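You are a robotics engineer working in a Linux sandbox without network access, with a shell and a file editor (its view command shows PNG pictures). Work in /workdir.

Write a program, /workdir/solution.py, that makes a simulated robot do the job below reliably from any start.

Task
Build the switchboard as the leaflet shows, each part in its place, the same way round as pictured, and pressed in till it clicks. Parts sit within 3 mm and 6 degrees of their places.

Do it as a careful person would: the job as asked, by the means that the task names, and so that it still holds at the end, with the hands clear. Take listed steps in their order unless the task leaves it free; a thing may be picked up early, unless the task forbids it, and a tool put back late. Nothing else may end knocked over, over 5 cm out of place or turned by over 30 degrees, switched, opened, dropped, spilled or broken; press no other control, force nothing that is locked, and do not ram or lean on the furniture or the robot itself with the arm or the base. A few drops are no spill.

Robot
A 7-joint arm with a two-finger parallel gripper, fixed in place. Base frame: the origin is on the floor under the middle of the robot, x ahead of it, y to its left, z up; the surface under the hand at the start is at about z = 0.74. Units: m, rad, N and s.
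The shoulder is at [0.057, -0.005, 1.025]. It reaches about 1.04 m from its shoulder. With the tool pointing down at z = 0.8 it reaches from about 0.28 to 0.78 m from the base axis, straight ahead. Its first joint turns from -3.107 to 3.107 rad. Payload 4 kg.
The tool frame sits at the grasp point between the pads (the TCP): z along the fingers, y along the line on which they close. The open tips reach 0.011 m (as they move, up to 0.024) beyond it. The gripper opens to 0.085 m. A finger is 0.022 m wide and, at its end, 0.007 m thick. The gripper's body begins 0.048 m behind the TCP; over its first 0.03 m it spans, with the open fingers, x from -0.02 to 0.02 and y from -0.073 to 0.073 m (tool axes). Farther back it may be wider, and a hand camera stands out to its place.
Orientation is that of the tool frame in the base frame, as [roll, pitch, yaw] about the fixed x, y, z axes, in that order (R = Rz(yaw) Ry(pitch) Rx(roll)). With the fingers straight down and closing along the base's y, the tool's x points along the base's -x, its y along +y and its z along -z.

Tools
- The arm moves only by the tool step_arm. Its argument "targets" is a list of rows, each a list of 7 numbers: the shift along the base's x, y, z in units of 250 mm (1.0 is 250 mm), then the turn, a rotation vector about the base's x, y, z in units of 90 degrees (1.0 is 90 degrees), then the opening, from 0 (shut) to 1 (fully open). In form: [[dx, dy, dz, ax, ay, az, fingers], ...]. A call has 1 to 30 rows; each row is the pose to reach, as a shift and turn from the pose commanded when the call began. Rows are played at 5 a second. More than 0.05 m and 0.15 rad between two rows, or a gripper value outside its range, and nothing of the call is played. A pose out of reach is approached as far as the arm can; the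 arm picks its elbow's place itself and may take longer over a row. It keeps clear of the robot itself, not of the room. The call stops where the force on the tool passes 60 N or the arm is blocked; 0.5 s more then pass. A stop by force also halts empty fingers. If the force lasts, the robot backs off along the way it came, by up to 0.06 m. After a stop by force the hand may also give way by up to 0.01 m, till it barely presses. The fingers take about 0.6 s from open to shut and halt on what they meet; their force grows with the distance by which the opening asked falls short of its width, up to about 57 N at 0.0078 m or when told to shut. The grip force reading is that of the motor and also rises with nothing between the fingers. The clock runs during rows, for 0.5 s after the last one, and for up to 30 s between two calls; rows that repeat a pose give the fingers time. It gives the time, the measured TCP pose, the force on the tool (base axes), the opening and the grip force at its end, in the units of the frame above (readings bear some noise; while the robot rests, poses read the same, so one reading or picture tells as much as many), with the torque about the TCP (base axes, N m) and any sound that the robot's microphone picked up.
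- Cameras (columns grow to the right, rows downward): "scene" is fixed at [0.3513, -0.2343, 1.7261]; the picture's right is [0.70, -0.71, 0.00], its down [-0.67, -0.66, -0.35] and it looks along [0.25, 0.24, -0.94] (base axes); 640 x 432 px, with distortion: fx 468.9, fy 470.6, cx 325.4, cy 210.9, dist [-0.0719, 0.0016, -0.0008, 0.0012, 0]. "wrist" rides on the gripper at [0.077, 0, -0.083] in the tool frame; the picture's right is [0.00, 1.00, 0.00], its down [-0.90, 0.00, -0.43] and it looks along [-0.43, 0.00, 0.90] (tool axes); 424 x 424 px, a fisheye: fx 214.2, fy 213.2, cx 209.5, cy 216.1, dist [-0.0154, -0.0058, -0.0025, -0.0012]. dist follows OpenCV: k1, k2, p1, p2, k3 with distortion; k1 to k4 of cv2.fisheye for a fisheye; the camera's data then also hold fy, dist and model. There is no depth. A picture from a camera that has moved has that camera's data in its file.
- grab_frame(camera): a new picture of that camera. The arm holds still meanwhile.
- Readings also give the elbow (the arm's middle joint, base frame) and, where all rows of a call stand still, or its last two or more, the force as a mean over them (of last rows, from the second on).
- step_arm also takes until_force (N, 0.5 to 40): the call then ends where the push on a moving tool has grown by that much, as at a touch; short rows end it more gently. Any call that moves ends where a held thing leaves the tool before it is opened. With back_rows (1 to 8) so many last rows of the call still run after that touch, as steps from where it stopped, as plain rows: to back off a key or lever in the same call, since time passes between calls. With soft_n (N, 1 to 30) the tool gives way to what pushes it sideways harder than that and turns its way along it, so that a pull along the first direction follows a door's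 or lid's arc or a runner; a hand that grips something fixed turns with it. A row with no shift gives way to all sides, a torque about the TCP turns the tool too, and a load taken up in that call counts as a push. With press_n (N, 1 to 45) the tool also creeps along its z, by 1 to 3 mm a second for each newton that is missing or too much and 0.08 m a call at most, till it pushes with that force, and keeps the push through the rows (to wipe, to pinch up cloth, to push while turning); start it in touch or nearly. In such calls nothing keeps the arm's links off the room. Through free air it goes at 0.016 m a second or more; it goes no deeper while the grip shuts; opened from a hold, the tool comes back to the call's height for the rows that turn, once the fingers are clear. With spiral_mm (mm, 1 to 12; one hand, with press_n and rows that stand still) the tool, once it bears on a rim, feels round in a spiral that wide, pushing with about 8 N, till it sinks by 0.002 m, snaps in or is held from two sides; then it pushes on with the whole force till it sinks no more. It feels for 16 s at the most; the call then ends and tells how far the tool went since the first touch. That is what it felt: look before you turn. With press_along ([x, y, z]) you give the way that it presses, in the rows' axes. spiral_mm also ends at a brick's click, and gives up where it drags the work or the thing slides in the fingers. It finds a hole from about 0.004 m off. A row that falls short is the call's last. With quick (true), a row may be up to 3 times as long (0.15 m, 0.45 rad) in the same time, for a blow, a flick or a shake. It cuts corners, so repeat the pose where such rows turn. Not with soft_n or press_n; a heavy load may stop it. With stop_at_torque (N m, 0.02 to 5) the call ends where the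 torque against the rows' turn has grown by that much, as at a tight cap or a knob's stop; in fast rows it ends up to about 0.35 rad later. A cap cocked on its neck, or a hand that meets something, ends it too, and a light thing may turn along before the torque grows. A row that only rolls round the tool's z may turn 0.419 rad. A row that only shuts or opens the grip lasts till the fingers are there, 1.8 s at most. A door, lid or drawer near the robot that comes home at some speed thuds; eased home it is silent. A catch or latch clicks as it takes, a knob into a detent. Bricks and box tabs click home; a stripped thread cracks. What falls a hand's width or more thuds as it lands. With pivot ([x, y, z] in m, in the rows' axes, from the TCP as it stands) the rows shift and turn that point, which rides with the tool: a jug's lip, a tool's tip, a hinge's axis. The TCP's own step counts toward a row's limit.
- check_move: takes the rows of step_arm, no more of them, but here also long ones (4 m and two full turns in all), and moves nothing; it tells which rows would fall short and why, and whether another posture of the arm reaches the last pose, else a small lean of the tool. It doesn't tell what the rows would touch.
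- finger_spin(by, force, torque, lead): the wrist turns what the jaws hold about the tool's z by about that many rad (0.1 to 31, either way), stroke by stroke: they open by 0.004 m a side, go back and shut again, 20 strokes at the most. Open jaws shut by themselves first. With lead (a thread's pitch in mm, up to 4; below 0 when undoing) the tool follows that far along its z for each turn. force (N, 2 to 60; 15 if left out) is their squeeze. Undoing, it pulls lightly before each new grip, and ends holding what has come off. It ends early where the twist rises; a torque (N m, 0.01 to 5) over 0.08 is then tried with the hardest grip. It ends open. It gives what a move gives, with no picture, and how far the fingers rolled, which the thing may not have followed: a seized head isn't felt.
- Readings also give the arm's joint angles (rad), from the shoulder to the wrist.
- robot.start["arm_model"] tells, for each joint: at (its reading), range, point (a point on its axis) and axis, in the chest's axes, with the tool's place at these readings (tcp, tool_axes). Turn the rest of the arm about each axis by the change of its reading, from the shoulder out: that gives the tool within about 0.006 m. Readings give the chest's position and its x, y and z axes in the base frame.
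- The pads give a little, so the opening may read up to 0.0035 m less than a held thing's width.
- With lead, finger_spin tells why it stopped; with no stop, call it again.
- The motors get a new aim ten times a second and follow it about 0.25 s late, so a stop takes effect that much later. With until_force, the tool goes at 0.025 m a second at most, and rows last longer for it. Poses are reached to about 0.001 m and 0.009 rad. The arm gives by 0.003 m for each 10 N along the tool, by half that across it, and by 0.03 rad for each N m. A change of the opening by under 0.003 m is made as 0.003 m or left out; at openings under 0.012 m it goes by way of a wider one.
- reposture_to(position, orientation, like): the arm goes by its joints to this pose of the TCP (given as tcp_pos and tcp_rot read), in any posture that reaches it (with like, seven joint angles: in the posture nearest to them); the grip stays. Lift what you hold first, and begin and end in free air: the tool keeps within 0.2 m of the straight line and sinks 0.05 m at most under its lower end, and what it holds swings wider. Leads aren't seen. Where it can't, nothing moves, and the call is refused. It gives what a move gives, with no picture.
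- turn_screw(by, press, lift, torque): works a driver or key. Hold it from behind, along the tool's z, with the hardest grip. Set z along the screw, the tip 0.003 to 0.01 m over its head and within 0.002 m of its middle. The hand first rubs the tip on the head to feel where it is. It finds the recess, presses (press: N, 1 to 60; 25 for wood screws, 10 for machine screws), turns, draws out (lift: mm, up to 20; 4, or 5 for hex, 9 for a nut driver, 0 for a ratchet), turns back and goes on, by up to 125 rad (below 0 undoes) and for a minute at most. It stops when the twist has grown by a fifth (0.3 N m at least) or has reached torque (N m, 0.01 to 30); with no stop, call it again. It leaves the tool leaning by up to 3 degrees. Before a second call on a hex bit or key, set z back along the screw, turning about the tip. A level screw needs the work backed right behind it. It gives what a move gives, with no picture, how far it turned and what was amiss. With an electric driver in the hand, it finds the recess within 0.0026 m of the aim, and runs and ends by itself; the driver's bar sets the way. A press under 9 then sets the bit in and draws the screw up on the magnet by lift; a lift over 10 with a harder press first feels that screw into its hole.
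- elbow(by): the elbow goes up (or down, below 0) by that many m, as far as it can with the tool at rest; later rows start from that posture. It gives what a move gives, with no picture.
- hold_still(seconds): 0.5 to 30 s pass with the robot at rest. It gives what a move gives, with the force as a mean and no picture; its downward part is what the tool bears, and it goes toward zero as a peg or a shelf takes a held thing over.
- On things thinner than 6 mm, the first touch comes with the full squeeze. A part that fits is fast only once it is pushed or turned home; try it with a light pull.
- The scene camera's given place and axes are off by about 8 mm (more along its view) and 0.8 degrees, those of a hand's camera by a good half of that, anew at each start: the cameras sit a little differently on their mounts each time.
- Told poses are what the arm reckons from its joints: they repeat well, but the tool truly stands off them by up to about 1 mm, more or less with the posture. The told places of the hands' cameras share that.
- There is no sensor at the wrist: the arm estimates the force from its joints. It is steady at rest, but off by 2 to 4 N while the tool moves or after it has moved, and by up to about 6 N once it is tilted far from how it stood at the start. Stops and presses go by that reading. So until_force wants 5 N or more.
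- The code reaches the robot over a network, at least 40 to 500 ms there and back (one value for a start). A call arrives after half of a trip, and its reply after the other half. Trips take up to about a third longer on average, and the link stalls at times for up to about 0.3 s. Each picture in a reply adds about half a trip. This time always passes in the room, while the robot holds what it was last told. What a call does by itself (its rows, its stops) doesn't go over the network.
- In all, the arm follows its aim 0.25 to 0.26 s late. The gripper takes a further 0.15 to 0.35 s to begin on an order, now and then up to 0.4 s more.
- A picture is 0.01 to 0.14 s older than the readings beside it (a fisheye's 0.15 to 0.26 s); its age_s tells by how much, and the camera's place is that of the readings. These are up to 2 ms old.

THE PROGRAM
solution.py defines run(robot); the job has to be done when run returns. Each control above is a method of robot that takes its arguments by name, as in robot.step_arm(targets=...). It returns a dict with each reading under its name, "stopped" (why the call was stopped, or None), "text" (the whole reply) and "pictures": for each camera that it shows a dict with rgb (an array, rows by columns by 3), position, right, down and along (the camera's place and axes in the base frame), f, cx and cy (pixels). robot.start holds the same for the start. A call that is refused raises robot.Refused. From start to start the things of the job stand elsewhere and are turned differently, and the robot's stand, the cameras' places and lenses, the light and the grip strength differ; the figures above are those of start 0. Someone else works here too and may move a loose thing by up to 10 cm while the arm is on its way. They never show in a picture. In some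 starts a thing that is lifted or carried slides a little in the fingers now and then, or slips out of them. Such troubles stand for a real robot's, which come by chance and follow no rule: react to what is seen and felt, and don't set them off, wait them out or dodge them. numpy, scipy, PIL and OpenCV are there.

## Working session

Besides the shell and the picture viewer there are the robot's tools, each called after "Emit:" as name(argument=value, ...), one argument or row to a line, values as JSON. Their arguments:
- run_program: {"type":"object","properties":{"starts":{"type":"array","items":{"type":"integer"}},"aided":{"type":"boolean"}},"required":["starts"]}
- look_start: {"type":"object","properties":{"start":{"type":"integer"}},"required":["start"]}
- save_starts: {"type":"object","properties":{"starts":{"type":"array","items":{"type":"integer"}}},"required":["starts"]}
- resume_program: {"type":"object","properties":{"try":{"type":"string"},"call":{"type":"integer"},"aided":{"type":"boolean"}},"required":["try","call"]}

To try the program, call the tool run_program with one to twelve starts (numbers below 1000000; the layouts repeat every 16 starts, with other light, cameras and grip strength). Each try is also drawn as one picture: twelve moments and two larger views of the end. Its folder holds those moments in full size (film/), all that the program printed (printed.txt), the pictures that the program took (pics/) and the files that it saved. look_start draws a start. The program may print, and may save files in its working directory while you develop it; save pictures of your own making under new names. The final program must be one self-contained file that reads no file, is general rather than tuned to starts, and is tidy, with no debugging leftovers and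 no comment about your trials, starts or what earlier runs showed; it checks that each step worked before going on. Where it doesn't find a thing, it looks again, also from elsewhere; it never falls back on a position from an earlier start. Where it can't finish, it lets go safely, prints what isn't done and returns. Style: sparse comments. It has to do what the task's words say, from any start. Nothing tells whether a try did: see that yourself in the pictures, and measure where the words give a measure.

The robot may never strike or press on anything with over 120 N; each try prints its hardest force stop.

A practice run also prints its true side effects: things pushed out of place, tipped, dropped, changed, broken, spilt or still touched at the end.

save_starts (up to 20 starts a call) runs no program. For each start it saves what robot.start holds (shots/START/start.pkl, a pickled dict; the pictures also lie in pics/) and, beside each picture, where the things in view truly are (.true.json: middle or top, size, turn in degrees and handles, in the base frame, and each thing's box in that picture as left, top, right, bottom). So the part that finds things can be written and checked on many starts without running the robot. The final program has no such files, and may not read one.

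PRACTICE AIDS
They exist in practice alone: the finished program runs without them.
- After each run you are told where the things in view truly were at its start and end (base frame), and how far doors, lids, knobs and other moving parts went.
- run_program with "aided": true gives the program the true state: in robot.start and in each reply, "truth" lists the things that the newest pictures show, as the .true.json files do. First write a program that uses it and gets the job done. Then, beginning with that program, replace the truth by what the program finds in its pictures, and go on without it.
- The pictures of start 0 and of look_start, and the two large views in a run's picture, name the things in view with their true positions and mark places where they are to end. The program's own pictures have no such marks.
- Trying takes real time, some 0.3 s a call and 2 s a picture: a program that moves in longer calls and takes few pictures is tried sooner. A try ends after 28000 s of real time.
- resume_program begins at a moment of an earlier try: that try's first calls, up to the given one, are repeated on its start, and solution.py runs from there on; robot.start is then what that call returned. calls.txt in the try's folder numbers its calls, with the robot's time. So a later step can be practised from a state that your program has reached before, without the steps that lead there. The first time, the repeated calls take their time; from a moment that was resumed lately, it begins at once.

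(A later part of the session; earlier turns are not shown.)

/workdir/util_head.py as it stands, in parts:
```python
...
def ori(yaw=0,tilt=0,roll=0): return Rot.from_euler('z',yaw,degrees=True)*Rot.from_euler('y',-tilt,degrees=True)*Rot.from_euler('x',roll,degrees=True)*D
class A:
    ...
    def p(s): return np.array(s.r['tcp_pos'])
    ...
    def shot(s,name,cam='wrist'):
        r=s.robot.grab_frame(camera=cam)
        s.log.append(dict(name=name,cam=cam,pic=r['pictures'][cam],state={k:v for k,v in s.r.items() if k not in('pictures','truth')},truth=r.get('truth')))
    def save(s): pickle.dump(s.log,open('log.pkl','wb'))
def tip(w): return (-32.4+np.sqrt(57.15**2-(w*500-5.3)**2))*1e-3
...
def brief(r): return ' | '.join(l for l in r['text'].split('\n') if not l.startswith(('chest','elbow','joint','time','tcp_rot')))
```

```bash
cd /workdir && cat runs/005_start0/printed.txt | cut -c1-330 | head -120; cat runs/005_start0/calls.txt | sed -n 25,40p | cut -c1-200
```

```text
rep [ 0.25  0.27  0.    1.7   0.    1.18 -0.25] [0.208, 0.272, -0.049, 1.691, 0.012, 1.178, -0.262] 8.7 None
rep [ 0.71  0.29  0.6   1.71 -0.18  1.19 -0.06] [0.67, 0.288, 0.555, 1.709, -0.166, 1.19, -0.073] 11.2 None
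rep [ 0.02  0.29 -0.3   1.69  0.09  1.18 -0.34] [0.021, 0.286, -0.293, 1.689, 0.089, 1.176, -0.34] 14.4 None
elbow [0.023, 0.286, -0.293, 1.689, 0.087, 1.176, -0.339] tcp_pos: [0.4496, 0.1001, 0.9996] | wrist_force: [-2.1, -1.5, 2.0] | torque: [0.06, -0.22, -0.1] | grip_width: 0.0851 | grasp_force: 0.1 | out of reach, approached as far as the arm can: row 1
still [0.023, 0.286, -0.293, 1.689, 0.087, 1.176, -0.339]
go [ 0.4911 -0.0226  0.81  ] err mm [ 0.1 -0.3 -0.2] deg [0.02 0.01 0.2 ] q [-0.218, 0.628, -0.236, 1.874, 0.227, 0.665, 0.106] F [-1.7, -2.2, 1.1] w 0.046 None
go [ 0.4911 -0.0226  0.81  ] err mm [0.2 0.1 0.3] deg [-0.09 -0.02  0.14] q [-0.216, 0.628, -0.236, 1.874, 0.227, 0.665, 0.105] F [-1.7, -2.2, 0.9] w 0.0464 None
go [ 0.4911 -0.0226  0.7748] err mm [-0.3 -0.1  0.1] deg [0. 0. 0.] q [-0.197, 0.698, -0.208, 1.897, 0.25, 0.571, 0.086] F [0.6, -2.3, 0.0] w 0.046 None
GRIP tcp_pos: [0.4908, -0.0227, 0.7751] | wrist_force: [0.3, -2.1, -0.5] | mean force: [0.45, -2.08, -0.01] | torque: [0.24, -0.06, -0.04] | grip_width: 0.0331 | grasp_force: 56.6
go [ 0.4911 -0.0226  0.83  ] err mm [0.3 0.2 0.1] deg [-0.04  0.29 -0.32] q [-0.239, 0.597, -0.271, 1.85, 0.23, 0.731, 0.091] F [-1.9, -2.3, -1.1] w 0.0331 None
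go [0.5752 0.155  0.83  ] err mm [-0.4  0.1  0.1] deg [ 0.4  -0.09  0.01] q [-0.037, 0.841, -0.585, 1.461, 0.508, 0.99, 0.895] F [-1.4, -3.3, -0.8] w 0.0331 None
go [0.5752 0.155  0.815 ] err mm [ 0.9 -0.  -0.2] deg [-0.11  0.21 -0.1 ] q [-0.024, 0.867, -0.569, 1.459, 0.52, 0.974, 0.887] F [0.8, -1.1, -2.3] w 0.0331 None
go [0.5752 0.155  0.815 ] err mm [-0.3 -0.2 -0.1] deg [-0.11  0.21 -0.1 ] q [-0.024, 0.866, -0.569, 1.464, 0.52, 0.97, 0.885] F [1.2, -0.9, -2.1] w 0.0331 None
DOWN tcp_pos: [0.5752, 0.1547, 0.8033] | wrist_force: [-0.2, -2.2, 1.5] | torque: [0.12, -0.11, -0.03] | grip_width: 0.0331 | grasp_force: 56.0 | stopped in row 1: the force on the tool changed by as much as was asked; the commanded pose now lies on the row's line, as far along as the tool got
PRESS 15 tcp_pos: [0.5755, 0.1547, 0.8031] | wrist_force: [-2.5, -3.7, 14.0] | mean force: [-2.54, -3.32, 12.74] | torque: [0.06, 0.11, 0.07] | grip_width: 0.0331 | grasp_force: 55.7
GRIP tcp_pos: [0.5752, 0.1547, 0.8032] | wrist_force: [0.4, -1.8, 1.1] | mean force: [0.16, -1.98, 1.35] | torque: [0.17, -0.07, -0.09] | grip_width: 0.046 | grasp_force: 0.1
go [0.5752 0.155  0.84  ] err mm [-0.1  0.2 -6.7] deg [ 0.   -0.32  0.01] q [-0.028, 0.834, -0.576, 1.457, 0.504, 0.997, 0.895] F [-2.0, -1.5, -0.7] w 0.0464 None
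go [0.5752 0.2    0.82  ] err mm [-0.3  0.1 -1.1] deg [-0.    0.61  0.01] q [0.07, 0.887, -0.56, 1.391, 0.501, 1.016, 0.838] F [-1.1, -1.3, 0.2] w 0.0 None
go [0.5752 0.2    0.82  ] err mm [-0.4  0.3 -0.3] deg [ 0.   -0.21  0.01] q [0.07, 0.878, -0.559, 1.407, 0.508, 1.0, 0.829] F [-1.9, -4.5, -0.9] w 0.0 None
DOWN tcp_pos: [0.5753, 0.1994, 0.8099] | wrist_force: [-1.1, -2.4, 0.6] | torque: [0.24, -0.19, 0.07] | grip_width: 0.0 | grasp_force: 45.6 | stopped in row 1: the force on the tool changed by as much as was asked; the commanded pose now lies on the row's line, as far along as the tool got
PRESS 15 tcp_pos: [0.5756, 0.1997, 0.8098] | wrist_force: [-5.1, -5.1, 15.5] | mean force: [-4.56, -4.62, 13.96] | torque: [0.16, -0.08, 0.14] | grip_width: 0.0 | grasp_force: 47.3
PRESS 25 tcp_pos: [0.5757, 0.1997, 0.8096] | wrist_force: [-8.4, -6.4, 25.7] | mean force: [-7.96, -6.32, 24.24] | torque: [0.07, 0.0, 0.16] | grip_width: 0.0 | grasp_force: 46.7
PRESS 35 tcp_pos: [0.5755, 0.1994, 0.8087] | wrist_force: [-13.7, -7.8, 35.5] | mean force: [-12.53, -8.32, 33.72] | torque: [0.13, 0.01, 0.14] | grip_width: 0.0 | grasp_force: 46.4 | heard: snap
PRESS 45 tcp_pos: [0.5755, 0.1994, 0.8087] | wrist_force: [-17.2, -9.3, 45.7] | mean force: [-16.75, -9.21, 44.26] | torque: [0.08, 0.06, 0.14] | grip_width: 0.0 | grasp_force: 46.7
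go [0.5752 0.2    0.86  ] err mm [ -0.1   0.8 -26.5] deg [-0.    0.32  0.13] q [0.07, 0.864, -0.564, 1.384, 0.487, 1.038, 0.848] F [-0.4, -0.6, 0.0] w 0.0851 None
dimmer
go [ 0.6726 -0.1576  0.86  ] err mm [-0.2 -0.6  0.1] deg [ 0.12  0.03 -0.11] q [-0.478, 1.0, -0.572, 0.974, 0.494, 1.286, 1.504] F [-1.4, -2.1, 0.6] w 0.0585 None
go [ 0.6726 -0.1576  0.81  ] err mm [ 0.5  0.5 -0.3] deg [0.12 0.03 0.  ] q [-0.475, 1.056, -0.55, 1.025, 0.511, 1.183, 1.485] F [-1.1, -2.9, 1.4] w 0.0585 None
go [ 0.6726 -0.1576  0.81  ] err mm [-0.2 -0.4  0.3] deg [0.12 0.03 0.  ] q [-0.476, 1.052, -0.552, 1.028, 0.511, 1.182, 1.487] F [-0.5, -2.5, 1.4] w 0.0585 None
go [ 0.6726 -0.1576  0.7853] err mm [-0.7  0.8 -0.2] deg [-0.23 -0.08 -0.11] q [-0.471, 1.079, -0.536, 1.056, 0.525, 1.127, 1.47] F [-1.6, -1.2, 1.1] w 0.0585 None
GRIP tcp_pos: [0.6728, -0.1572, 0.7852] | wrist_force: [-0.9, -2.3, -0.5] | mean force: [-0.86, -2.17, -0.5] | torque: [0.18, -0.13, 0.05] | grip_width: 0.0445 | grasp_force: 56.7
go [ 0.6726 -0.1576  0.86  ] err mm [-0.2  0.5 -0.2] deg [0.18 0.08 0.  ] q [-0.471, 0.998, -0.559, 0.972, 0.48, 1.285, 1.511] F [-1.2, -2.1, 0.4] w 0.0445 None
go [0.6112 0.155  0.85  ] err mm [  7.6 -39.4   1.6] deg [-0.4   0.09 -0.39] q [-0.077, 0.873, -0.562, 1.288, 0.478, 1.117, 1.03] F [-1.1, 0.3, -0.6] w 0.0 stopped in row 8: the held thing left the tool; the commanded pose is now the measured one
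go [0.6112 0.155  0.8333] err mm [ 0.1 -0.2  0. ] deg [-0.34  0.21  0.07] q [-0.002, 0.899, -0.55, 1.299, 0.485, 1.082, 0.963] F [0.5, -3.0, 0.4] w 0.0 None
go [0.6112 0.155  0.8333] err mm [-0.1 -0.3  0. ] deg [ 0.11 -0.21  0.13] q [-0.007, 0.894, -0.552, 1.309, 0.485, 1.068, 0.963] F [-0.5, -2.1, 0.9] w 0.0 None
DOWN tcp_pos: [0.6109, 0.1553, 0.8052] | wrist_force: [-1.4, -2.7, 0.2] | torque: [0.33, -0.24, 0.05] | grip_width: 0.0 | grasp_force: 43.6
PRESS 10 tcp_pos: [0.611, 0.1551, 0.7852] | wrist_force: [-0.9, 0.8, -0.1] | mean force: [-0.6, -1.53, 0.71] | torque: [-0.24, -0.19, 0.01] | grip_width: 0.0 | grasp_force: 43.9
PRESS 20 tcp_pos: [0.6115, 0.1553, 0.7677] | wrist_force: [-8.0, -4.9, 18.8] | mean force: [-4.08, -2.88, 8.38] | torque: [0.28, -0.09, 0.06] | grip_width: 0.0 | grasp_force: 44.0
PRESS 30 tcp_pos: [0.6115, 0.1553, 0.7677] | wrist_force: [-12.2, -6.4, 30.6] | mean force: [-11.74, -6.32, 28.82] | torque: [0.25, 0.01, 0.09] | grip_width: 0.0 | grasp_force: 43.5
PRESS 40 tcp_pos: [0.6115, 0.1553, 0.7676] | wrist_force: [-15.7, -7.9, 40.6] | mean force: [-15.23, -7.62, 38.76] | torque: [0.28, 0.14, 0.08] | grip_width: 0.0 | grasp_force: 44.0
go [0.6115 0.1553 0.7766] err mm [ 0.   0.  -8.9] deg [0. 0. 0.] q [0.014, 0.984, -0.503, 1.351, 0.525, 0.935, 0.932] F [-10.5, -5.8, 25.4] w 0.0 None
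GRIP tcp_pos: [0.6114, 0.1557, 0.7709] | wrist_force: [-5.8, -0.1, 6.9] | mean force: [-5.42, -0.37, 7.91] | torque: [0.06, -0.55, -0.15] | grip_width: 0.0091 | grasp_force: 0.1
go [0.6112 0.155  0.86  ] err mm [ -0.7   0.1 -16.7] deg [ 0.29  0.09 -0.22] q [-0.005, 0.881, -0.546, 1.297, 0.463, 1.091, 0.977] F [-1.3, -2.2, -1.0] w 0.0091 None
bell
go [ 0.7358 -0.0889  0.86  ] err mm [ 0.2  0.4 -1.4] deg [ 0.01 -0.03  0.2 ] q [-0.281, 1.141, -0.581, 0.642, 0.527, 1.449, 1.829] F [-2.0, -1.5, -1.5] w 0.0091 None
go [ 0.7358 -0.0889  0.81  ] err mm [ 0.2 -0.9  1.1] deg [-0.03  0.09 -0.2 ] q [-0.29, 1.185, -0.564, 0.702, 0.532, 1.353, 1.808] F [-0.3, -2.9, -0.9] w 0.0091 None
go [ 0.7358 -0.0889  0.81  ] err mm [-0.3  0.4 -1.6] deg [0.08 0.12 0.2 ] q [-0.298, 1.192, -0.595, 0.709, 0.562, 1.351, 1.799] F [0.1, -1.3, -2.9] w 0.0091 None
go [ 0.7358 -0.0889  0.7853] err mm [ 2.4 -0.5 12. ] deg [ 0.07 -0.79 -0.08] q [-0.304, 1.197, -0.588, 0.735, 0.564, 1.307, 1.789] F [-2.6, -2.6, 13.0] w 0.0091 None
GRIP tcp_pos: [0.74, -0.0886, 0.7974] | wrist_force: [-1.5, -1.9, 13.7] | mean force: [-1.24, -1.98, 13.1] | torque: [0.23, -0.41, -0.14] | grip_width: 0.0 | grasp_force: 47.2
go [ 0.7358 -0.0889  0.86  ] err mm [ -2.5  -0.2 -29.7] deg [-0.24  0.74  0.2 ] q [-0.288, 1.171, -0.588, 0.675, 0.548, 1.407, 1.813] F [0.0, -3.2, 0.5] w 0.0 stopped in row 3: the held thing left the tool; the commanded pose is now the measured one
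go [0.5392 0.2112 0.85  ] err mm [-0.8  0.1 -0.1] deg [-0.17 -0.09  0.01] q [0.117, 0.77, -0.52, 1.496, 0.429, 0.993, 0.817] F [0.5, -0.1, 0.3] w 0.0 None
go [0.5392 0.2112 0.8333] err mm [ 0.4 -0.2  0.3] deg [ 0.23  0.32 -0.1 ] q [0.113, 0.796, -0.515, 1.503, 0.436, 0.962, 0.817] F [-1.7, -2.2, 0.2] w 0.0 None
go [0.5392 0.2112 0.8333] err mm [ 0.2 -0.1  0.2] deg [-0.23  0.03 -0.1 ] q [0.122, 0.794, -0.51, 1.508, 0.442, 0.958, 0.808] F [-2.8, -1.6, 0.9] w 0.0 None
DOWN tcp_pos: [0.5398, 0.2115, 0.8044] | wrist_force: [-0.6, -1.4, 0.5] | torque: [0.05, -0.17, -0.05] | grip_width: 0.0 | grasp_force: 42.5
PRESS 10 tcp_pos: [0.5395, 0.2109, 0.781] | wrist_force: [2.3, -1.3, 0.6] | mean force: [0.51, -1.42, 0.15] | torque: [0.09, 0.2, 0.14] | grip_width: 0.0 | grasp_force: 42.4
PRESS 20 tcp_pos: [0.5393, 0.2113, 0.7677] | wrist_force: [-6.3, -4.4, 19.8] | mean force: [-3.66, -3.09, 11.29] | torque: [0.18, 0.05, 0.08] | grip_width: 0.0 | grasp_force: 42.5
PRESS 30 tcp_pos: [0.5393, 0.2113, 0.7677] | wrist_force: [-9.1, -5.8, 28.7] | mean force: [-9.08, -5.88, 28.6] | torque: [0.16, 0.1, 0.07] | grip_width: 0.0 | grasp_force: 42.1
PRESS 40 tcp_pos: [0.5393, 0.2113, 0.7677] | wrist_force: [-12.5, -7.6, 39.9] | mean force: [-12.15, -7.54, 38.6] | torque: [0.13, 0.18, 0.08] | grip_width: 0.0 | grasp_force: 42.0
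go [0.5393 0.2113 0.7767] err mm [ 0.  0. -9.] deg [-0.    0.06 -0.  ] q [0.141, 0.895, -0.469, 1.555, 0.513, 0.812, 0.752] F [-7.9, -5.4, 25.3] w 0.0 None
GRIP tcp_pos: [0.5493, 0.2111, 0.7679] | wrist_force: [14.2, -0.4, -3.0] | mean force: [7.37, -0.91, -0.63] | torque: [0.27, -0.38, -0.08] | grip_width: 0.0521 | grasp_force: 0.0
go [0.5392 0.2112 0.86  ] err mm [-10.2   0.4 -13.2] deg [-0.17  0.61  0.3 ] q [0.11, 0.768, -0.536, 1.518, 0.435, 0.988, 0.808] F [-1.1, -1.1, -0.3] w 0.0536 None
fuse
go [0.6931 0.0555 0.86  ] err mm [ 0.2 -0.8  0.2] deg [0.11 0.21 0.23] q [-0.115, 1.0, -0.525, 0.949, 0.452, 1.293, 1.293] F [0.0, -1.7, -0.6] w 0.0578 None
go [0.6931 0.0555 0.81  ] err mm [ 0.1  1.2 -0.2] deg [ 0.01 -0.32 -0.28] q [-0.115, 1.047, -0.503, 1.019, 0.471, 1.171, 1.26] F [-1.0, -1.3, 0.9] w 0.0578 None
go [0.6931 0.0555 0.81  ] err mm [ 0.7 -0.8  0.4] deg [-0.02  0.38  0.23] q [-0.115, 1.056, -0.504, 0.998, 0.468, 1.194, 1.278] F [0.5, -3.3, -1.0] w 0.0578 None
go [0.6931 0.0555 0.7853] err mm [ 2.7 -0.7  6. ] deg [ 0.05 -1.18  0.12] q [-0.119, 1.065, -0.494, 1.049, 0.483, 1.112, 1.257] F [0.4, -2.4, 9.7] w 0.0585 None
GRIP tcp_pos: [0.6959, 0.0566, 0.7969] | wrist_force: [-1.5, -1.7, 16.1] | mean force: [-0.73, -2.04, 13.43] | torque: [0.15, -0.22, -0.01] | grip_width: 0.0 | grasp_force: 46.3
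go [0.6931 0.0555 0.86  ] err mm [ -2.4  -1.1 -27.2] deg [-0.42  0.36  0.  ] q [-0.112, 1.021, -0.503, 0.993, 0.457, 1.23, 1.278] F [-1.0, -2.1, -1.0] w 0.0 stopped in row 4: the held thing left the tool; the commanded pose is now the measured one
go [0.5392 0.2338 0.85  ] err mm [-0.3  0.7 -0.4] deg [-0.   -0.09 -0.1 ] q [0.171, 0.782, -0.499, 1.459, 0.412, 1.004, 0.799] F [-0.4, -2.4, -0.3] w 0.0 None
go [0.5392 0.2338 0.8333] err mm [ 0.  -0.3  0.7] deg [ 0.   -0.09  0.01] q [0.175, 0.803, -0.489, 1.475, 0.422, 0.969, 0.792] F [-0.2, -3.2, -0.1] w 0.0 None
go [0.5392 0.2338 0.8333] err mm [-0.2 -0.4 -0.1] deg [-0.    0.02  0.01] q [0.175, 0.805, -0.489, 1.475, 0.422, 0.967, 0.792] F [0.2, -3.5, 0.8] w 0.0 None
DOWN tcp_pos: [0.5385, 0.2335, 0.8046] | wrist_force: [-2.3, -2.9, 1.2] | torque: [0.18, -0.39, 0.04] | grip_width: 0.0 | grasp_force: 46.1
PRESS 10 tcp_pos: [0.5393, 0.2334, 0.7844] | wrist_force: [-0.1, -2.6, -1.5] | mean force: [-1.1, -2.24, -0.01] | torque: [0.31, 0.01, 0.05] | grip_width: 0.0 | grasp_force: 46.2
PRESS 20 tcp_pos: [0.5388, 0.2331, 0.7677] | wrist_force: [-6.4, -6.8, 21.1] | mean force: [-2.85, -4.35, 9.77] | torque: [0.26, 0.28, 0.08] | grip_width: 0.0 | grasp_force: 45.8
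PRESS 30 tcp_pos: [0.5388, 0.2331, 0.7677] | wrist_force: [-9.1, -8.6, 30.1] | mean force: [-8.64, -8.37, 28.95] | torque: [0.28, 0.35, 0.08] | grip_width: 0.0 | grasp_force: 45.9
PRESS 40 tcp_pos: [0.5387, 0.2331, 0.7677] | wrist_force: [-11.5, -10.2, 39.0] | mean force: [-11.63, -10.11, 38.8] | torque: [0.24, 0.47, 0.09] | grip_width: 0.0 | grasp_force: 45.7
go [0.5387 0.2331 0.7767] err mm [ 0.1  0.  -9. ] deg [ 0.11 -0.   -0.  ] q [0.202, 0.902, -0.436, 1.52, 0.471, 0.824, 0.752] F [-5.5, -6.5, 22.7] w 0.0 None
GRIP tcp_pos: [0.5492, 0.2329, 0.7672] | wrist_force: [17.9, -0.6, -3.1] | mean force: [9.45, -1.26, -1.0] | torque: [0.39, -0.11, -0.11] | grip_width: 0.0524 | grasp_force: 0.0
go [0.5392 0.2338 0.86  ] err mm [-10.4   0.3 -11.8] deg [-0.    1.18  0.41] q [0.171, 0.78, -0.501, 1.471, 0.398, 1.012, 0.808] F [-1.6, -1.0, -0.4] w 0.0543 None
socket
go [0.7326 0.1106 0.86  ] err mm [ 0.1 -0.3 -0.1] deg [-0.28 -0.06  0.08] q [0.026, 1.131, -0.529, 0.644, 0.483, 1.442, 1.566] F [0.2, -3.3, 0.8] w 0.0585 None
go [0.7326 0.1106 0.81  ] err mm [-0.2  0.7 -0.5] deg [0.1  0.07 0.08] q [0.014, 1.176, -0.518, 0.714, 0.489, 1.335, 1.55] F [-0.2, -1.1, -0.3] w 0.0585 None
go [0.7326 0.1106 0.81  ] err mm [0.3 0.2 0.7] deg [0.1  0.07 0.08] q [0.014, 1.176, -0.518, 0.709, 0.487, 1.339, 1.552] F [-1.2, -2.1, -0.3] w 0.0585 None
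go [0.7326 0.1106 0.7853] err mm [-0.1 -0.5 -0.7] deg [0.1  0.07 0.08] q [0.01, 1.203, -0.51, 0.737, 0.492, 1.286, 1.545] F [1.0, -3.1, -0.1] w 0.0585 None
GRIP tcp_pos: [0.7326, 0.1099, 0.7851] | wrist_force: [0.7, -3.1, -0.1] | mean force: [0.97, -3.06, -0.05] | torque: [0.49, 0.12, -0.02] | grip_width: 0.0445 | grasp_force: 56.5
go [0.7326 0.1106 0.86  ] err mm [ 0.2  1.  -0.4] deg [-0.21 -0.29 -0.38] q [0.03, 1.126, -0.513, 0.651, 0.469, 1.433, 1.559] F [0.6, -2.4, -0.8] w 0.0445 None
go [0.5392 0.155  0.85  ] err mm [-0.6 -0.6  0.4] deg [ 0.11 -0.09  0.07] q [0.002, 0.726, -0.51, 1.576, 0.408, 0.944, 0.929] F [-0.3, -3.3, -0.8] w 0.0445 None
go [0.5392 0.155  0.8333] err mm [0.  0.5 0. ] deg [ 0.06 -0.09  0.18] q [0.012, 0.752, -0.496, 1.59, 0.424, 0.906, 0.916] F [0.2, -0.7, 1.2] w 0.0445 None
go [0.5392 0.155  0.8333] err mm [ 0.8 -0.3  0.2] deg [ 0.06 -0.09  0.18] q [0.01, 0.752, -0.496, 1.588, 0.424, 0.908, 0.918] F [-0.1, -1.2, 0.9] w 0.0445 None
DOWN tcp_pos: [0.5398, 0.1546, 0.8051] | wrist_force: [-1.0, -0.5, 2.4] | torque: [0.04, -0.17, -0.01] | grip_width: 0.0445 | grasp_force: 56.5
PRESS 10 tcp_pos: [0.54, 0.1546, 0.7927] | wrist_force: [-2.6, -4.2, 11.3] | mean force: [-1.26, -2.19, 3.47] | torque: [0.37, 0.39, -0.01] | grip_width: 0.0445 | grasp_force: 57.0
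PRESS 20 tcp_pos: [0.5401, 0.1546, 0.7925] | wrist_force: [-4.3, -5.4, 19.3] | mean force: [-4.27, -4.98, 18.5] | torque: [0.38, 0.67, 0.01] | grip_width: 0.0445 | grasp_force: 56.8
PRESS 30 tcp_pos: [0.5402, 0.1545, 0.7921] | wrist_force: [-6.4, -6.8, 31.0] | mean force: [-5.58, -5.96, 28.16] | torque: [0.34, 1.07, 0.18] | grip_width: 0.0445 | grasp_force: 57.2
PRESS 40 tcp_pos: [0.5403, 0.1545, 0.7919] | wrist_force: [-9.0, -7.7, 40.4] | mean force: [-8.28, -7.47, 38.79] | torque: [0.28, 1.23, 0.13] | grip_width: 0.0445 | grasp_force: 57.1
go [0.5403 0.1545 0.8009] err mm [-0.2  0.  -8.6] deg [ 0.   -0.69 -0.12] q [0.026, 0.827, -0.466, 1.595, 0.449, 0.843, 0.902] F [-5.1, -4.8, 24.6] w 0.0445 None
GRIP tcp_pos: [0.5419, 0.1543, 0.7924] | wrist_force: [2.0, -1.8, -0.7] | mean force: [1.01, -1.88, -0.74] | torque: [0.15, -0.2, -0.03] | grip_width: 0.054 | grasp_force: 0.1
go [0.5392 0.155  0.86  ] err mm [ -2.8   0.2 -12.2] deg [-0.17 -0.38  0.01] q [0.014, 0.723, -0.497, 1.592, 0.412, 0.929, 0.916] F [0.9, -1.8, -0.4] w 0.054 None
go [ 0.5  -0.1   0.88] err mm [ 0.2 -0.3  0.1] deg [ 0.21 -0.   -0.06] q [-0.298, 0.525, -0.101, 1.738, 0.063, 0.881, 0.169] F [0.2, -1.8, 1.7] w 0.0399 None
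go [ 0.4378 -0.2485  0.804 ] err mm [-0.5  0.8 -1.2] deg [-0.27 -0.13  0.04] q [-0.702, 0.63, -0.152, 1.894, 0.141, 0.552, 0.679] F [-1.4, -1.4, 1.5] w 0.0399 None
go [ 0.4378 -0.2485  0.804 ] err mm [ 0.6 -0.1  0.4] deg [-0.06  0.27 -0.12] q [-0.703, 0.632, -0.154, 1.881, 0.138, 0.569, 0.681] F [0.7, -1.4, 0.7] w 0.0399 None
go [ 0.4399 -0.2492  0.7741] err mm [-0.4 -0.4 -0.1] deg [ 0.27 -0.19  0.01] q [-0.702, 0.696, -0.147, 1.899, 0.148, 0.485, 0.679] F [0.0, -2.0, 0.5] w 0.0399 None
GRIP tcp_pos: [0.4402, -0.25, 0.778] | wrist_force: [-2.3, -1.3, 7.2] | mean force: [-1.21, -1.75, 5.17] | torque: [0.19, -0.27, 0.06] | grip_width: 0.0 | grasp_force: 46.9
go [ 0.4399 -0.2492  0.8441] err mm [ -0.9   0.4 -36.4] deg [ 0.16 -0.21 -0.05] q [-0.714, 0.627, -0.164, 1.88, 0.134, 0.572, 0.689] F [-0.7, -2.4, 2.3] w 0.0 stopped in row 3: the held thing left the tool; the commanded pose is now the measured one
go [ 0.439  -0.1488  0.8077] err mm [ 0.  -0.7  0.7] deg [ 0.11 -0.09  0.15] q [-0.475, 0.585, -0.133, 1.96, 0.124, 0.602, 0.475] F [-1.3, -2.9, -1.4] w 0.0 None
go [0.5752 0.155  0.85  ] err mm [-0.7  0.6 -1.3] deg [-0.29  0.09  0.07] q [0.03, 0.789, -0.473, 1.436, 0.394, 1.014, 0.981] F [-0.6, -1.8, 0.0] w 0.0 None
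go [0.5752 0.155  0.834 ] err mm [ 1.3 -0.2  0.7] deg [ 0.11 -0.09 -0.33] q [0.028, 0.808, -0.464, 1.45, 0.401, 0.976, 0.97] F [-1.4, -1.5, -0.3] w 0.0 None
go [0.5752 0.155  0.834 ] err mm [-0.4  0.2 -0.5] deg [ 0.11 -0.09  0.18] q [0.028, 0.806, -0.466, 1.457, 0.403, 0.97, 0.976] F [-2.1, -2.3, 0.2] w 0.0 None
DOWN tcp_pos: [0.5747, 0.1551, 0.8148] | wrist_force: [0.7, -2.2, -0.3] | torque: [0.23, 0.04, -0.07] | grip_width: 0.0 | grasp_force: 44.4
go [0.5747 0.1551 0.8158] err mm [0.2 0.  0.4] deg [ 0.11  0.   -0.  ] q [0.033, 0.831, -0.454, 1.473, 0.415, 0.93, 0.967] F [-0.5, -3.1, 0.2] w 0.0 None
GRIP tcp_pos: [0.5749, 0.1552, 0.8161] | wrist_force: [-0.5, -3.1, -0.2] | mean force: [-0.56, -3.01, -0.08] | torque: [0.34, -0.12, -0.06] | grip_width: 0.0338 | grasp_force: 0.1
go [0.5752 0.155  0.86  ] err mm [-0.2 -0.6  0.5] deg [ 0.11 -0.21  0.18] q [0.021, 0.77, -0.48, 1.433, 0.384, 1.03, 0.993] F [2.2, -2.1, 0.9] w 0.0338 None
go [0.5752 0.2    0.835 ] err mm [-0.4  0.7 -0.6] deg [-0.29  0.21 -0.22] q [0.126, 0.836, -0.454, 1.386, 0.396, 1.016, 0.906] F [-1.7, -2.4, 1.0] w 0.0 None
go [0.5752 0.2    0.835 ] err mm [ 0.3 -0.4  0.6] deg [ 0.11 -0.21 -0.22] q [0.119, 0.829, -0.457, 1.396, 0.396, 1.004, 0.909] F [-1.9, -1.4, 1.9] w 0.0 None
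DOWN tcp_pos: [0.5755, 0.1998, 0.8099] | wrist_force: [0.4, -0.8, -0.8] | torque: [0.05, 0.09, 0.16] | grip_width: 0.0 | grasp_force: 45.7
PRESS 15 tcp_pos: [0.5754, 0.1996, 0.7677] | wrist_force: [-5.6, -4.0, 17.2] | mean force: [-1.81, -2.42, 4.59] | torque: [0.22, 0.0, 0.0] | grip_width: 0.0 | grasp_force: 45.8
PRESS 25 tcp_pos: [0.5754, 0.1996, 0.7677] | wrist_force: [-8.5, -5.0, 26.4] | mean force: [-7.84, -4.97, 24.45] | torque: [0.14, 0.07, 0.0] | grip_width: 0.0 | grasp_force: 45.8
PRESS 35 tcp_pos: [0.5754, 0.1996, 0.7677] | wrist_force: [-11.2, -6.5, 34.8] | mean force: [-11.04, -6.46, 34.03] | torque: [0.14, 0.18, 0.01] | grip_width: 0.0 | grasp_force: 45.4
PRESS 45 tcp_pos: [0.5753, 0.1996, 0.7676] | wrist_force: [-14.7, -8.1, 45.3] | mean force: [-14.58, -8.13, 44.36] | torque: [0.1, 0.27, 0.0] | grip_width: 0.0 | grasp_force: 45.3
go [0.5752 0.2    0.87  ] err mm [ -0.2   0.3 -24.4] deg [0.11 0.32 0.3 ] q [0.119, 0.822, -0.463, 1.375, 0.384, 1.038, 0.927] F [0.0, -3.0, 1.3] w 0.0851 None
go [0.5 0.  0.9] err mm [ 0.1  0.3 -0.1] deg [ 0.23  0.09 -0.22] q [-0.365, 0.534, -0.531, 1.737, 0.316, 0.958, 1.279] F [-1.4, -1.8, 0.2] w 0.0851 None
25 47.9 s step_arm
26 49.5 s step_arm
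27 52.2 s step_arm
28 55.0 s step_arm
29 57.7 s step_arm
30 60.5 s step_arm
31 62.4 s step_arm
32 62.6 s grab_frame
33 65.8 s step_arm
34 67.2 s step_arm
35 68.4 s step_arm
36 69.6 s step_arm
37 71.8 s step_arm
38 72.1 s grab_frame
39 74.0 s step_arm
40 76.3 s step_arm
```

View /workdir/start0/pics/000_scene.png

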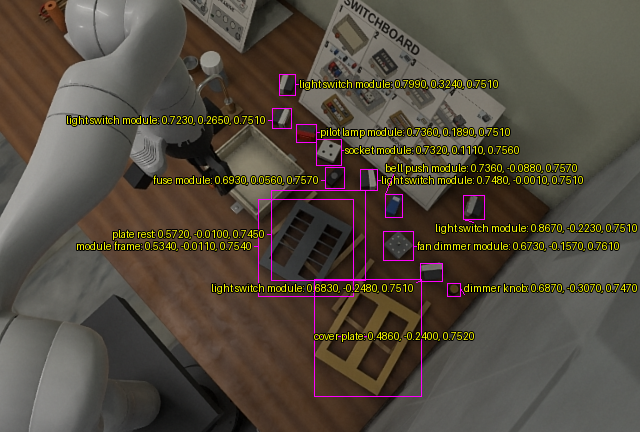

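View /workdir/start0/pics/000_wrist.png

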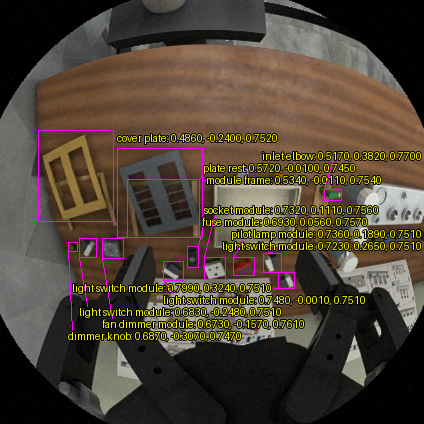

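```bash
cd /workdir && cp util_head.py solution.py && cat >> solution.py <<'EOF'

def run(robot):
    a=A(robot); a.r=robot.hold_still(seconds=0.5)
    G=lambda w:w/0.0855
    def press(n,rows=8,**kw):
        a.r=robot.step_arm(targets=[[0,0,0,0,0,0,a.g]]*rows,press_n=n,**kw); print('PRESS',n,brief(a.r))
    def down(z,f=8):
        a.go([a.p[0],a.p[1],z],until_force=f,quiet=True); print('DOWN',brief(a.r))
    def grip(g):
        a.g=g; a.r=robot.step_arm(targets=[[0,0,0,0,0,0,g]]*2); print('GRIP',brief(a.r))
    def relax():
        for i in range(8):
            z=a.p[2]; a.r=robot.step_arm(targets=[[0,0,0.006/0.25,0,0,0,a.g]]*2)
            if a.p[2]-z>0.002 or a.r['wrist_force'][2]<4: break
    def go(p,R=None,g=None,**kw): a.go(p,R,g,quiet=True,**kw); (a.r['stopped'] and print('STOP',a.r['stopped']))
    B=np.array([0.5752,0.2,0])
    go(B+[0,0,0.86],ori(-90),1)
    for nm,(x,y,yaw),(u,v) in [('bell',(0.7358,-0.0889,-72.2),(-11.25,-36)),('fuse',(0.6931,0.0555,-87.7),(-33.75,-36)),('socket',(0.7326,0.1106,-71.1),(45,-36)),('dimmer',(0.6726,-0.1576,-93.2),(45,36))]:
        print(nm)
        go([x,y,0.86],ori(yaw),G(0.058)); go([x,y,0.81],ori(yaw)); zt=0.772-0.009+tip(0.044)
        go([x,y,zt],ori(yaw)); grip(0); a.shot('mgrip'); go([x,y,0.86],ori(yaw),v=0.02)
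        t=B+[v*1e-3,-u*1e-3,0]
        if a.r['grip_width']>0.03: go(t+[0,0,0.85],ori(-90))
        if a.r['grip_width']<0.03: print('lost'); continue
        go(t+[0,0,zt+0.048],ori(-90)); a.shot('mover')
        down(zt+0.02)
        if a.r['stopped'] is None: continue
        for n in (10,15,20,25,30,40):
            press(n,6)
            if 'heard' in a.r['text']: break
        a.shot('min'); relax(); grip(G(0.054)); go(t+[0,0,0.86],ori(-90)); a.shot('mout')
    # flips
    for nm,(x,y,hd),spot in [('switch',(0.683,-0.248,49),(0.40,-0.05)),('switch',(0.723,0.265,293),(0.40,0.05))]:
        print(nm); go([x,y,0.95],ori(-90),1); a.shot('lying')
    a.save()
EOF
```

```text
(no output)
```

Emit:
resume_program(
  try="005_start0",
  call=32,
  aided=true,
)

```text
start 0: the program ran to its end; ended at 209 s after 97 calls; force stops 0; side effects: none; picture: runs/006_start0/film.png
truly, at the start (base frame, m): module frame middle [0.534, -0.011, 0.754], turned -165.0 degrees; light switch module middle [0.723, 0.265, 0.751], turned 113.0 degrees; light switch module middle [0.799, 0.324, 0.751], turned -60.0 degrees; light switch module middle [0.748, -0.001, 0.751], turned 137.0 degrees; light switch module middle [0.683, -0.248, 0.751], turned -131.0 degrees; fan dimmer module middle [0.673, -0.157, 0.761], turned -93.0 degrees; pilot lamp module middle [0.736, 0.189, 0.751], turned 31.0 degrees; fuse module middle [0.693, 0.056, 0.757], turned -88.0 degrees; bell push module middle [0.736, -0.088, 0.757], turned -72.0 degrees; light switch module middle [0.867, -0.223, 0.751], turned -71.0 degrees; socket module middle [0.732, 0.111, 0.756], turned -71.0 degrees; dimmer knob middle [0.687, -0.307, 0.747], turned -91.0 degrees; cover plate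 middle [0.486, -0.24, 0.752], turned 12.0 degrees; plate rest middle [0.572, -0.01, 0.745], turned -90.0 degrees; inlet elbow middle [0.517, 0.382, 0.77], turned -90.0 degrees
truly, at the end (base frame, m): module frame middle [0.575, 0.2, 0.781], turned -90.0 degrees; light switch module middle [0.723, 0.265, 0.751], turned 113.0 degrees; light switch module middle [0.799, 0.324, 0.751], turned -60.0 degrees; light switch module middle [0.748, -0.001, 0.751], turned 137.0 degrees; light switch module middle [0.683, -0.248, 0.751], turned -131.0 degrees; fan dimmer module middle [0.611, 0.155, 0.786], turned -90.0 degrees; pilot lamp module middle [0.736, 0.189, 0.751], turned 31.0 degrees; fuse module middle [0.539, 0.234, 0.782], turned -90.0 degrees; bell push module middle [0.539, 0.211, 0.783], turned -90.0 degrees; light switch module middle [0.867, -0.223, 0.751], turned -71.0 degrees; socket module middle [0.539, 0.155, 0.781], turned -90.0 degrees; dimmer knob middle [0.687, -0.307, 0.747], turned -91.0 degrees; cover plate middle [0.486, -0.24, 0.752], turned 12.0 degrees; filter spout middle [0.623, 0.373, 0.828], turned -90.0 degrees; switchboard leaflet middle [0.884, 0.06, 0.873], turned -90.0 degrees; filter housing middle [0.684, 0.459, 0.79], turned 90.0 degrees
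, 0.1555, 0.8119] | wrist_force: [-4.5, -3.1, 14.1] | mean force: [-4.46, -3.25, 13.71] | torque: [0.24, -0.08, 0.08] | grip_width: 0.0445 | grasp_force: 57.4
PRESS 20 tcp_pos: [0.5395, 0.1556, 0.8118] | wrist_force: [-6.1, -4.1, 19.5] | mean force: [-5.98, -3.85, 18.95] | torque: [0.27, -0.03, 0.07] | grip_width: 0.0445 | grasp_force: 56.3
PRESS 25 tcp_pos: [0.5395, 0.1556, 0.8118] | wrist_force: [-7.6, -4.6, 25.0] | mean force: [-7.58, -4.51, 24.4] | torque: [0.23, 0.04, 0.07] | grip_width: 0.0445 | grasp_force: 56.8
PRESS 30 tcp_pos: [0.5396, 0.1555, 0.8117] | wrist_force: [-9.9, -5.1, 30.1] | mean force: [-9.35, -4.98, 28.96] | torque: [0.12, -0.05, 0.11] | grip_width: 0.0445 | grasp_force: 56.4
PRESS 40 tcp_pos: [0.5394, 0.1551, 0.8104] | wrist_force: [-14.1, -6.9, 39.7] | mean force: [-13.38, -6.59, 37.92] | torque: [0.04, 0.05, 0.1] | grip_width: 0.0445 | grasp_force: 56.5 | heard: snap
GRIP tcp_pos: [0.5394, 0.1551, 0.8106] | wrist_force: [-1.5, -1.6, 1.0] | mean force: [-2.19, -1.78, 0.89] | torque: [0.15, -0.27, 0.05] | grip_width: 0.054 | grasp_force: 0.0
dimmer
GRIP tcp_pos: [0.6725, -0.1574, 0.785] | wrist_force: [-1.1, -1.8, -0.2] | mean force: [-0.73, -1.9, 0.12] | torque: [0.13, -0.18, 0.0] | grip_width: 0.0445 | grasp_force: 56.8
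DOWN tcp_pos: [0.6114, 0.1552, 0.8117] | wrist_force: [-1.8, -1.9, 1.0] | torque: [0.16, -0.3, -0.03] | grip_width: 0.0445 | grasp_force: 56.5 | stopped in row 1: the force on the tool changed by as much as was asked; the commanded pose now lies on the row's line, as far along as the tool got
PRESS 10 tcp_pos: [0.6114, 0.1552, 0.8116] | wrist_force: [-5.0, -2.9, 10.1] | mean force: [-4.48, -2.84, 8.51] | torque: [0.07, -0.24, 0.03] | grip_width: 0.0445 | grasp_force: 56.9
PRESS 15 tcp_pos: [0.6114, 0.1553, 0.8115] | wrist_force: [-6.8, -3.7, 15.0] | mean force: [-6.58, -3.4, 13.96] | torque: [0.11, -0.19, 0.05] | grip_width: 0.0445 | grasp_force: 56.8
PRESS 20 tcp_pos: [0.6114, 0.1553, 0.8114] | wrist_force: [-8.5, -4.3, 19.7] | mean force: [-8.38, -4.05, 18.83] | torque: [0.09, -0.13, 0.07] | grip_width: 0.0445 | grasp_force: 56.7
PRESS 25 tcp_pos: [0.6112, 0.1556, 0.8103] | wrist_force: [-9.7, -3.7, 24.3] | mean force: [-9.63, -3.66, 23.01] | torque: [-0.06, 0.13, 0.08] | grip_width: 0.0445 | grasp_force: 57.1 | heard: snap
GRIP tcp_pos: [0.6112, 0.1556, 0.8105] | wrist_force: [0.7, -1.0, -0.3] | mean force: [-0.05, -0.85, -0.89] | torque: [0.04, 0.08, -0.01] | grip_width: 0.054 | grasp_force: 0.0
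switch
switch
```

```bash
cd /workdir && cut -c1-260 runs/006_start0/printed.txt | grep -v "^PRESS 1" ; ls runs/006_start0/pics | head -40
```

```text
bell
GRIP tcp_pos: [0.7355, -0.0894, 0.7851] | wrist_force: [-1.4, -1.8, 0.2] | mean force: [-1.17, -1.9, 0.18] | torque: [0.22, -0.29, 0.04] | grip_width: 0.0445 | grasp_force: 56.6
DOWN tcp_pos: [0.5396, 0.211, 0.8293] | wrist_force: [-2.1, -2.5, 3.1] | torque: [0.17, -0.25, 0.09] | grip_width: 0.0445 | grasp_force: 56.8 | stopped in row 1: the force on the tool changed by as much as was asked; the commanded pose now lies on the row's li
PRESS 20 tcp_pos: [0.5396, 0.2109, 0.8207] | wrist_force: [-6.7, -4.1, 19.4] | mean force: [-6.62, -4.15, 18.85] | torque: [0.06, -0.14, 0.14] | grip_width: 0.0445 | grasp_force: 56.5
PRESS 25 tcp_pos: [0.5396, 0.211, 0.8202] | wrist_force: [-8.3, -5.0, 24.7] | mean force: [-8.05, -4.87, 23.91] | torque: [0.04, -0.09, 0.14] | grip_width: 0.0445 | grasp_force: 56.8
PRESS 30 tcp_pos: [0.5395, 0.2111, 0.8192] | wrist_force: [-9.7, -5.4, 29.7] | mean force: [-9.59, -5.24, 28.83] | torque: [-0.04, -0.02, 0.14] | grip_width: 0.0445 | grasp_force: 56.8
PRESS 40 tcp_pos: [0.5397, 0.2108, 0.814] | wrist_force: [-11.6, -6.4, 38.3] | mean force: [-10.68, -6.13, 35.6] | torque: [0.12, 0.06, 0.01] | grip_width: 0.0445 | grasp_force: 57.0 | heard: snap
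GRIP tcp_pos: [0.5398, 0.2107, 0.814] | wrist_force: [-1.7, -2.7, 1.4] | mean force: [-1.84, -2.65, 1.07] | torque: [0.3, -0.18, 0.03] | grip_width: 0.054 | grasp_force: 0.1
fuse
GRIP tcp_pos: [0.6933, 0.055, 0.7854] | wrist_force: [-0.5, -0.8, 0.5] | mean force: [-0.79, -1.08, 0.51] | torque: [0.04, -0.07, 0.06] | grip_width: 0.0445 | grasp_force: 56.7
DOWN tcp_pos: [0.5389, 0.2332, 0.8211] | wrist_force: [-1.2, -2.2, -4.9] | torque: [0.12, -0.12, 0.03] | grip_width: 0.0445 | grasp_force: 57.2 | stopped in row 1: the force on the tool changed by as much as was asked; the commanded pose now lies on the row's 
PRESS 20 tcp_pos: [0.5395, 0.2335, 0.8158] | wrist_force: [-7.0, -7.8, 19.4] | mean force: [-7.12, -7.79, 18.73] | torque: [-0.02, 0.03, 0.15] | grip_width: 0.0445 | grasp_force: 56.1
PRESS 25 tcp_pos: [0.5395, 0.2335, 0.8153] | wrist_force: [-8.7, -9.3, 24.5] | mean force: [-8.63, -8.98, 23.73] | torque: [0.03, 0.05, 0.15] | grip_width: 0.0445 | grasp_force: 57.0
PRESS 30 tcp_pos: [0.5397, 0.2334, 0.81] | wrist_force: [-8.9, -9.6, 29.4] | mean force: [-8.28, -9.4, 27.07] | torque: [0.18, 0.01, 0.02] | grip_width: 0.0445 | grasp_force: 57.0 | heard: snap
GRIP tcp_pos: [0.5392, 0.234, 0.81] | wrist_force: [-0.2, -2.1, -0.3] | mean force: [0.31, -2.94, 0.18] | torque: [0.26, -0.17, -0.05] | grip_width: 0.054 | grasp_force: 0.0
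socket
GRIP tcp_pos: [0.7322, 0.1105, 0.7855] | wrist_force: [-0.7, -3.5, 0.7] | mean force: [-0.72, -3.31, 0.66] | torque: [0.46, -0.18, -0.13] | grip_width: 0.0445 | grasp_force: 56.6
DOWN tcp_pos: [0.5395, 0.1555, 0.8121] | wrist_force: [-1.7, -2.0, 3.2] | torque: [0.24, -0.22, 0.1] | grip_width: 0.0445 | grasp_force: 56.6 | stopped in row 1: the force on the tool changed by as much as was asked; the commanded pose now lies on the row's li
PRESS 20 tcp_pos: [0.5395, 0.1556, 0.8118] | wrist_force: [-6.1, -4.1, 19.5] | mean force: [-5.98, -3.85, 18.95] | torque: [0.27, -0.03, 0.07] | grip_width: 0.0445 | grasp_force: 56.3
PRESS 25 tcp_pos: [0.5395, 0.1556, 0.8118] | wrist_force: [-7.6, -4.6, 25.0] | mean force: [-7.58, -4.51, 24.4] | torque: [0.23, 0.04, 0.07] | grip_width: 0.0445 | grasp_force: 56.8
PRESS 30 tcp_pos: [0.5396, 0.1555, 0.8117] | wrist_force: [-9.9, -5.1, 30.1] | mean force: [-9.35, -4.98, 28.96] | torque: [0.12, -0.05, 0.11] | grip_width: 0.0445 | grasp_force: 56.4
PRESS 40 tcp_pos: [0.5394, 0.1551, 0.8104] | wrist_force: [-14.1, -6.9, 39.7] | mean force: [-13.38, -6.59, 37.92] | torque: [0.04, 0.05, 0.1] | grip_width: 0.0445 | grasp_force: 56.5 | heard: snap
GRIP tcp_pos: [0.5394, 0.1551, 0.8106] | wrist_force: [-1.5, -1.6, 1.0] | mean force: [-2.19, -1.78, 0.89] | torque: [0.15, -0.27, 0.05] | grip_width: 0.054 | grasp_force: 0.0
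dimmer
GRIP tcp_pos: [0.6725, -0.1574, 0.785] | wrist_force: [-1.1, -1.8, -0.2] | mean force: [-0.73, -1.9, 0.12] | torque: [0.13, -0.18, 0.0] | grip_width: 0.0445 | grasp_force: 56.8
DOWN tcp_pos: [0.6114, 0.1552, 0.8117] | wrist_force: [-1.8, -1.9, 1.0] | torque: [0.16, -0.3, -0.03] | grip_width: 0.0445 | grasp_force: 56.5 | stopped in row 1: the force on the tool changed by as much as was asked; the commanded pose now lies on the row's l
PRESS 20 tcp_pos: [0.6114, 0.1553, 0.8114] | wrist_force: [-8.5, -4.3, 19.7] | mean force: [-8.38, -4.05, 18.83] | torque: [0.09, -0.13, 0.07] | grip_width: 0.0445 | grasp_force: 56.7
PRESS 25 tcp_pos: [0.6112, 0.1556, 0.8103] | wrist_force: [-9.7, -3.7, 24.3] | mean force: [-9.63, -3.66, 23.01] | torque: [-0.06, 0.13, 0.08] | grip_width: 0.0445 | grasp_force: 57.1 | heard: snap
GRIP tcp_pos: [0.6112, 0.1556, 0.8105] | wrist_force: [0.7, -1.0, -0.3] | mean force: [-0.05, -0.85, -0.89] | torque: [0.04, 0.08, -0.01] | grip_width: 0.054 | grasp_force: 0.0
switch
switch
042_wrist.json
042_wrist.png
051_wrist.json
051_wrist.png
056_wrist.json
056_wrist.png
067_wrist.json
067_wrist.png
075_wrist.json
075_wrist.png
081_wrist.json
081_wrist.png
086_wrist.json
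086_wrist.png
094_wrist.json
094_wrist.png
101_wrist.json
101_wrist.png
107_wrist.json
107_wrist.png
112_wrist.json
112_wrist.png
121_wrist.json
121_wrist.png
129_wrist.json
129_wrist.png
135_wrist.json
135_wrist.png
140_wrist.json
140_wrist.png
147_wrist.json
147_wrist.png
153_wrist.json
153_wrist.png
156_wrist.json
156_wrist.png
158_wrist.json
158_wrist.png
```

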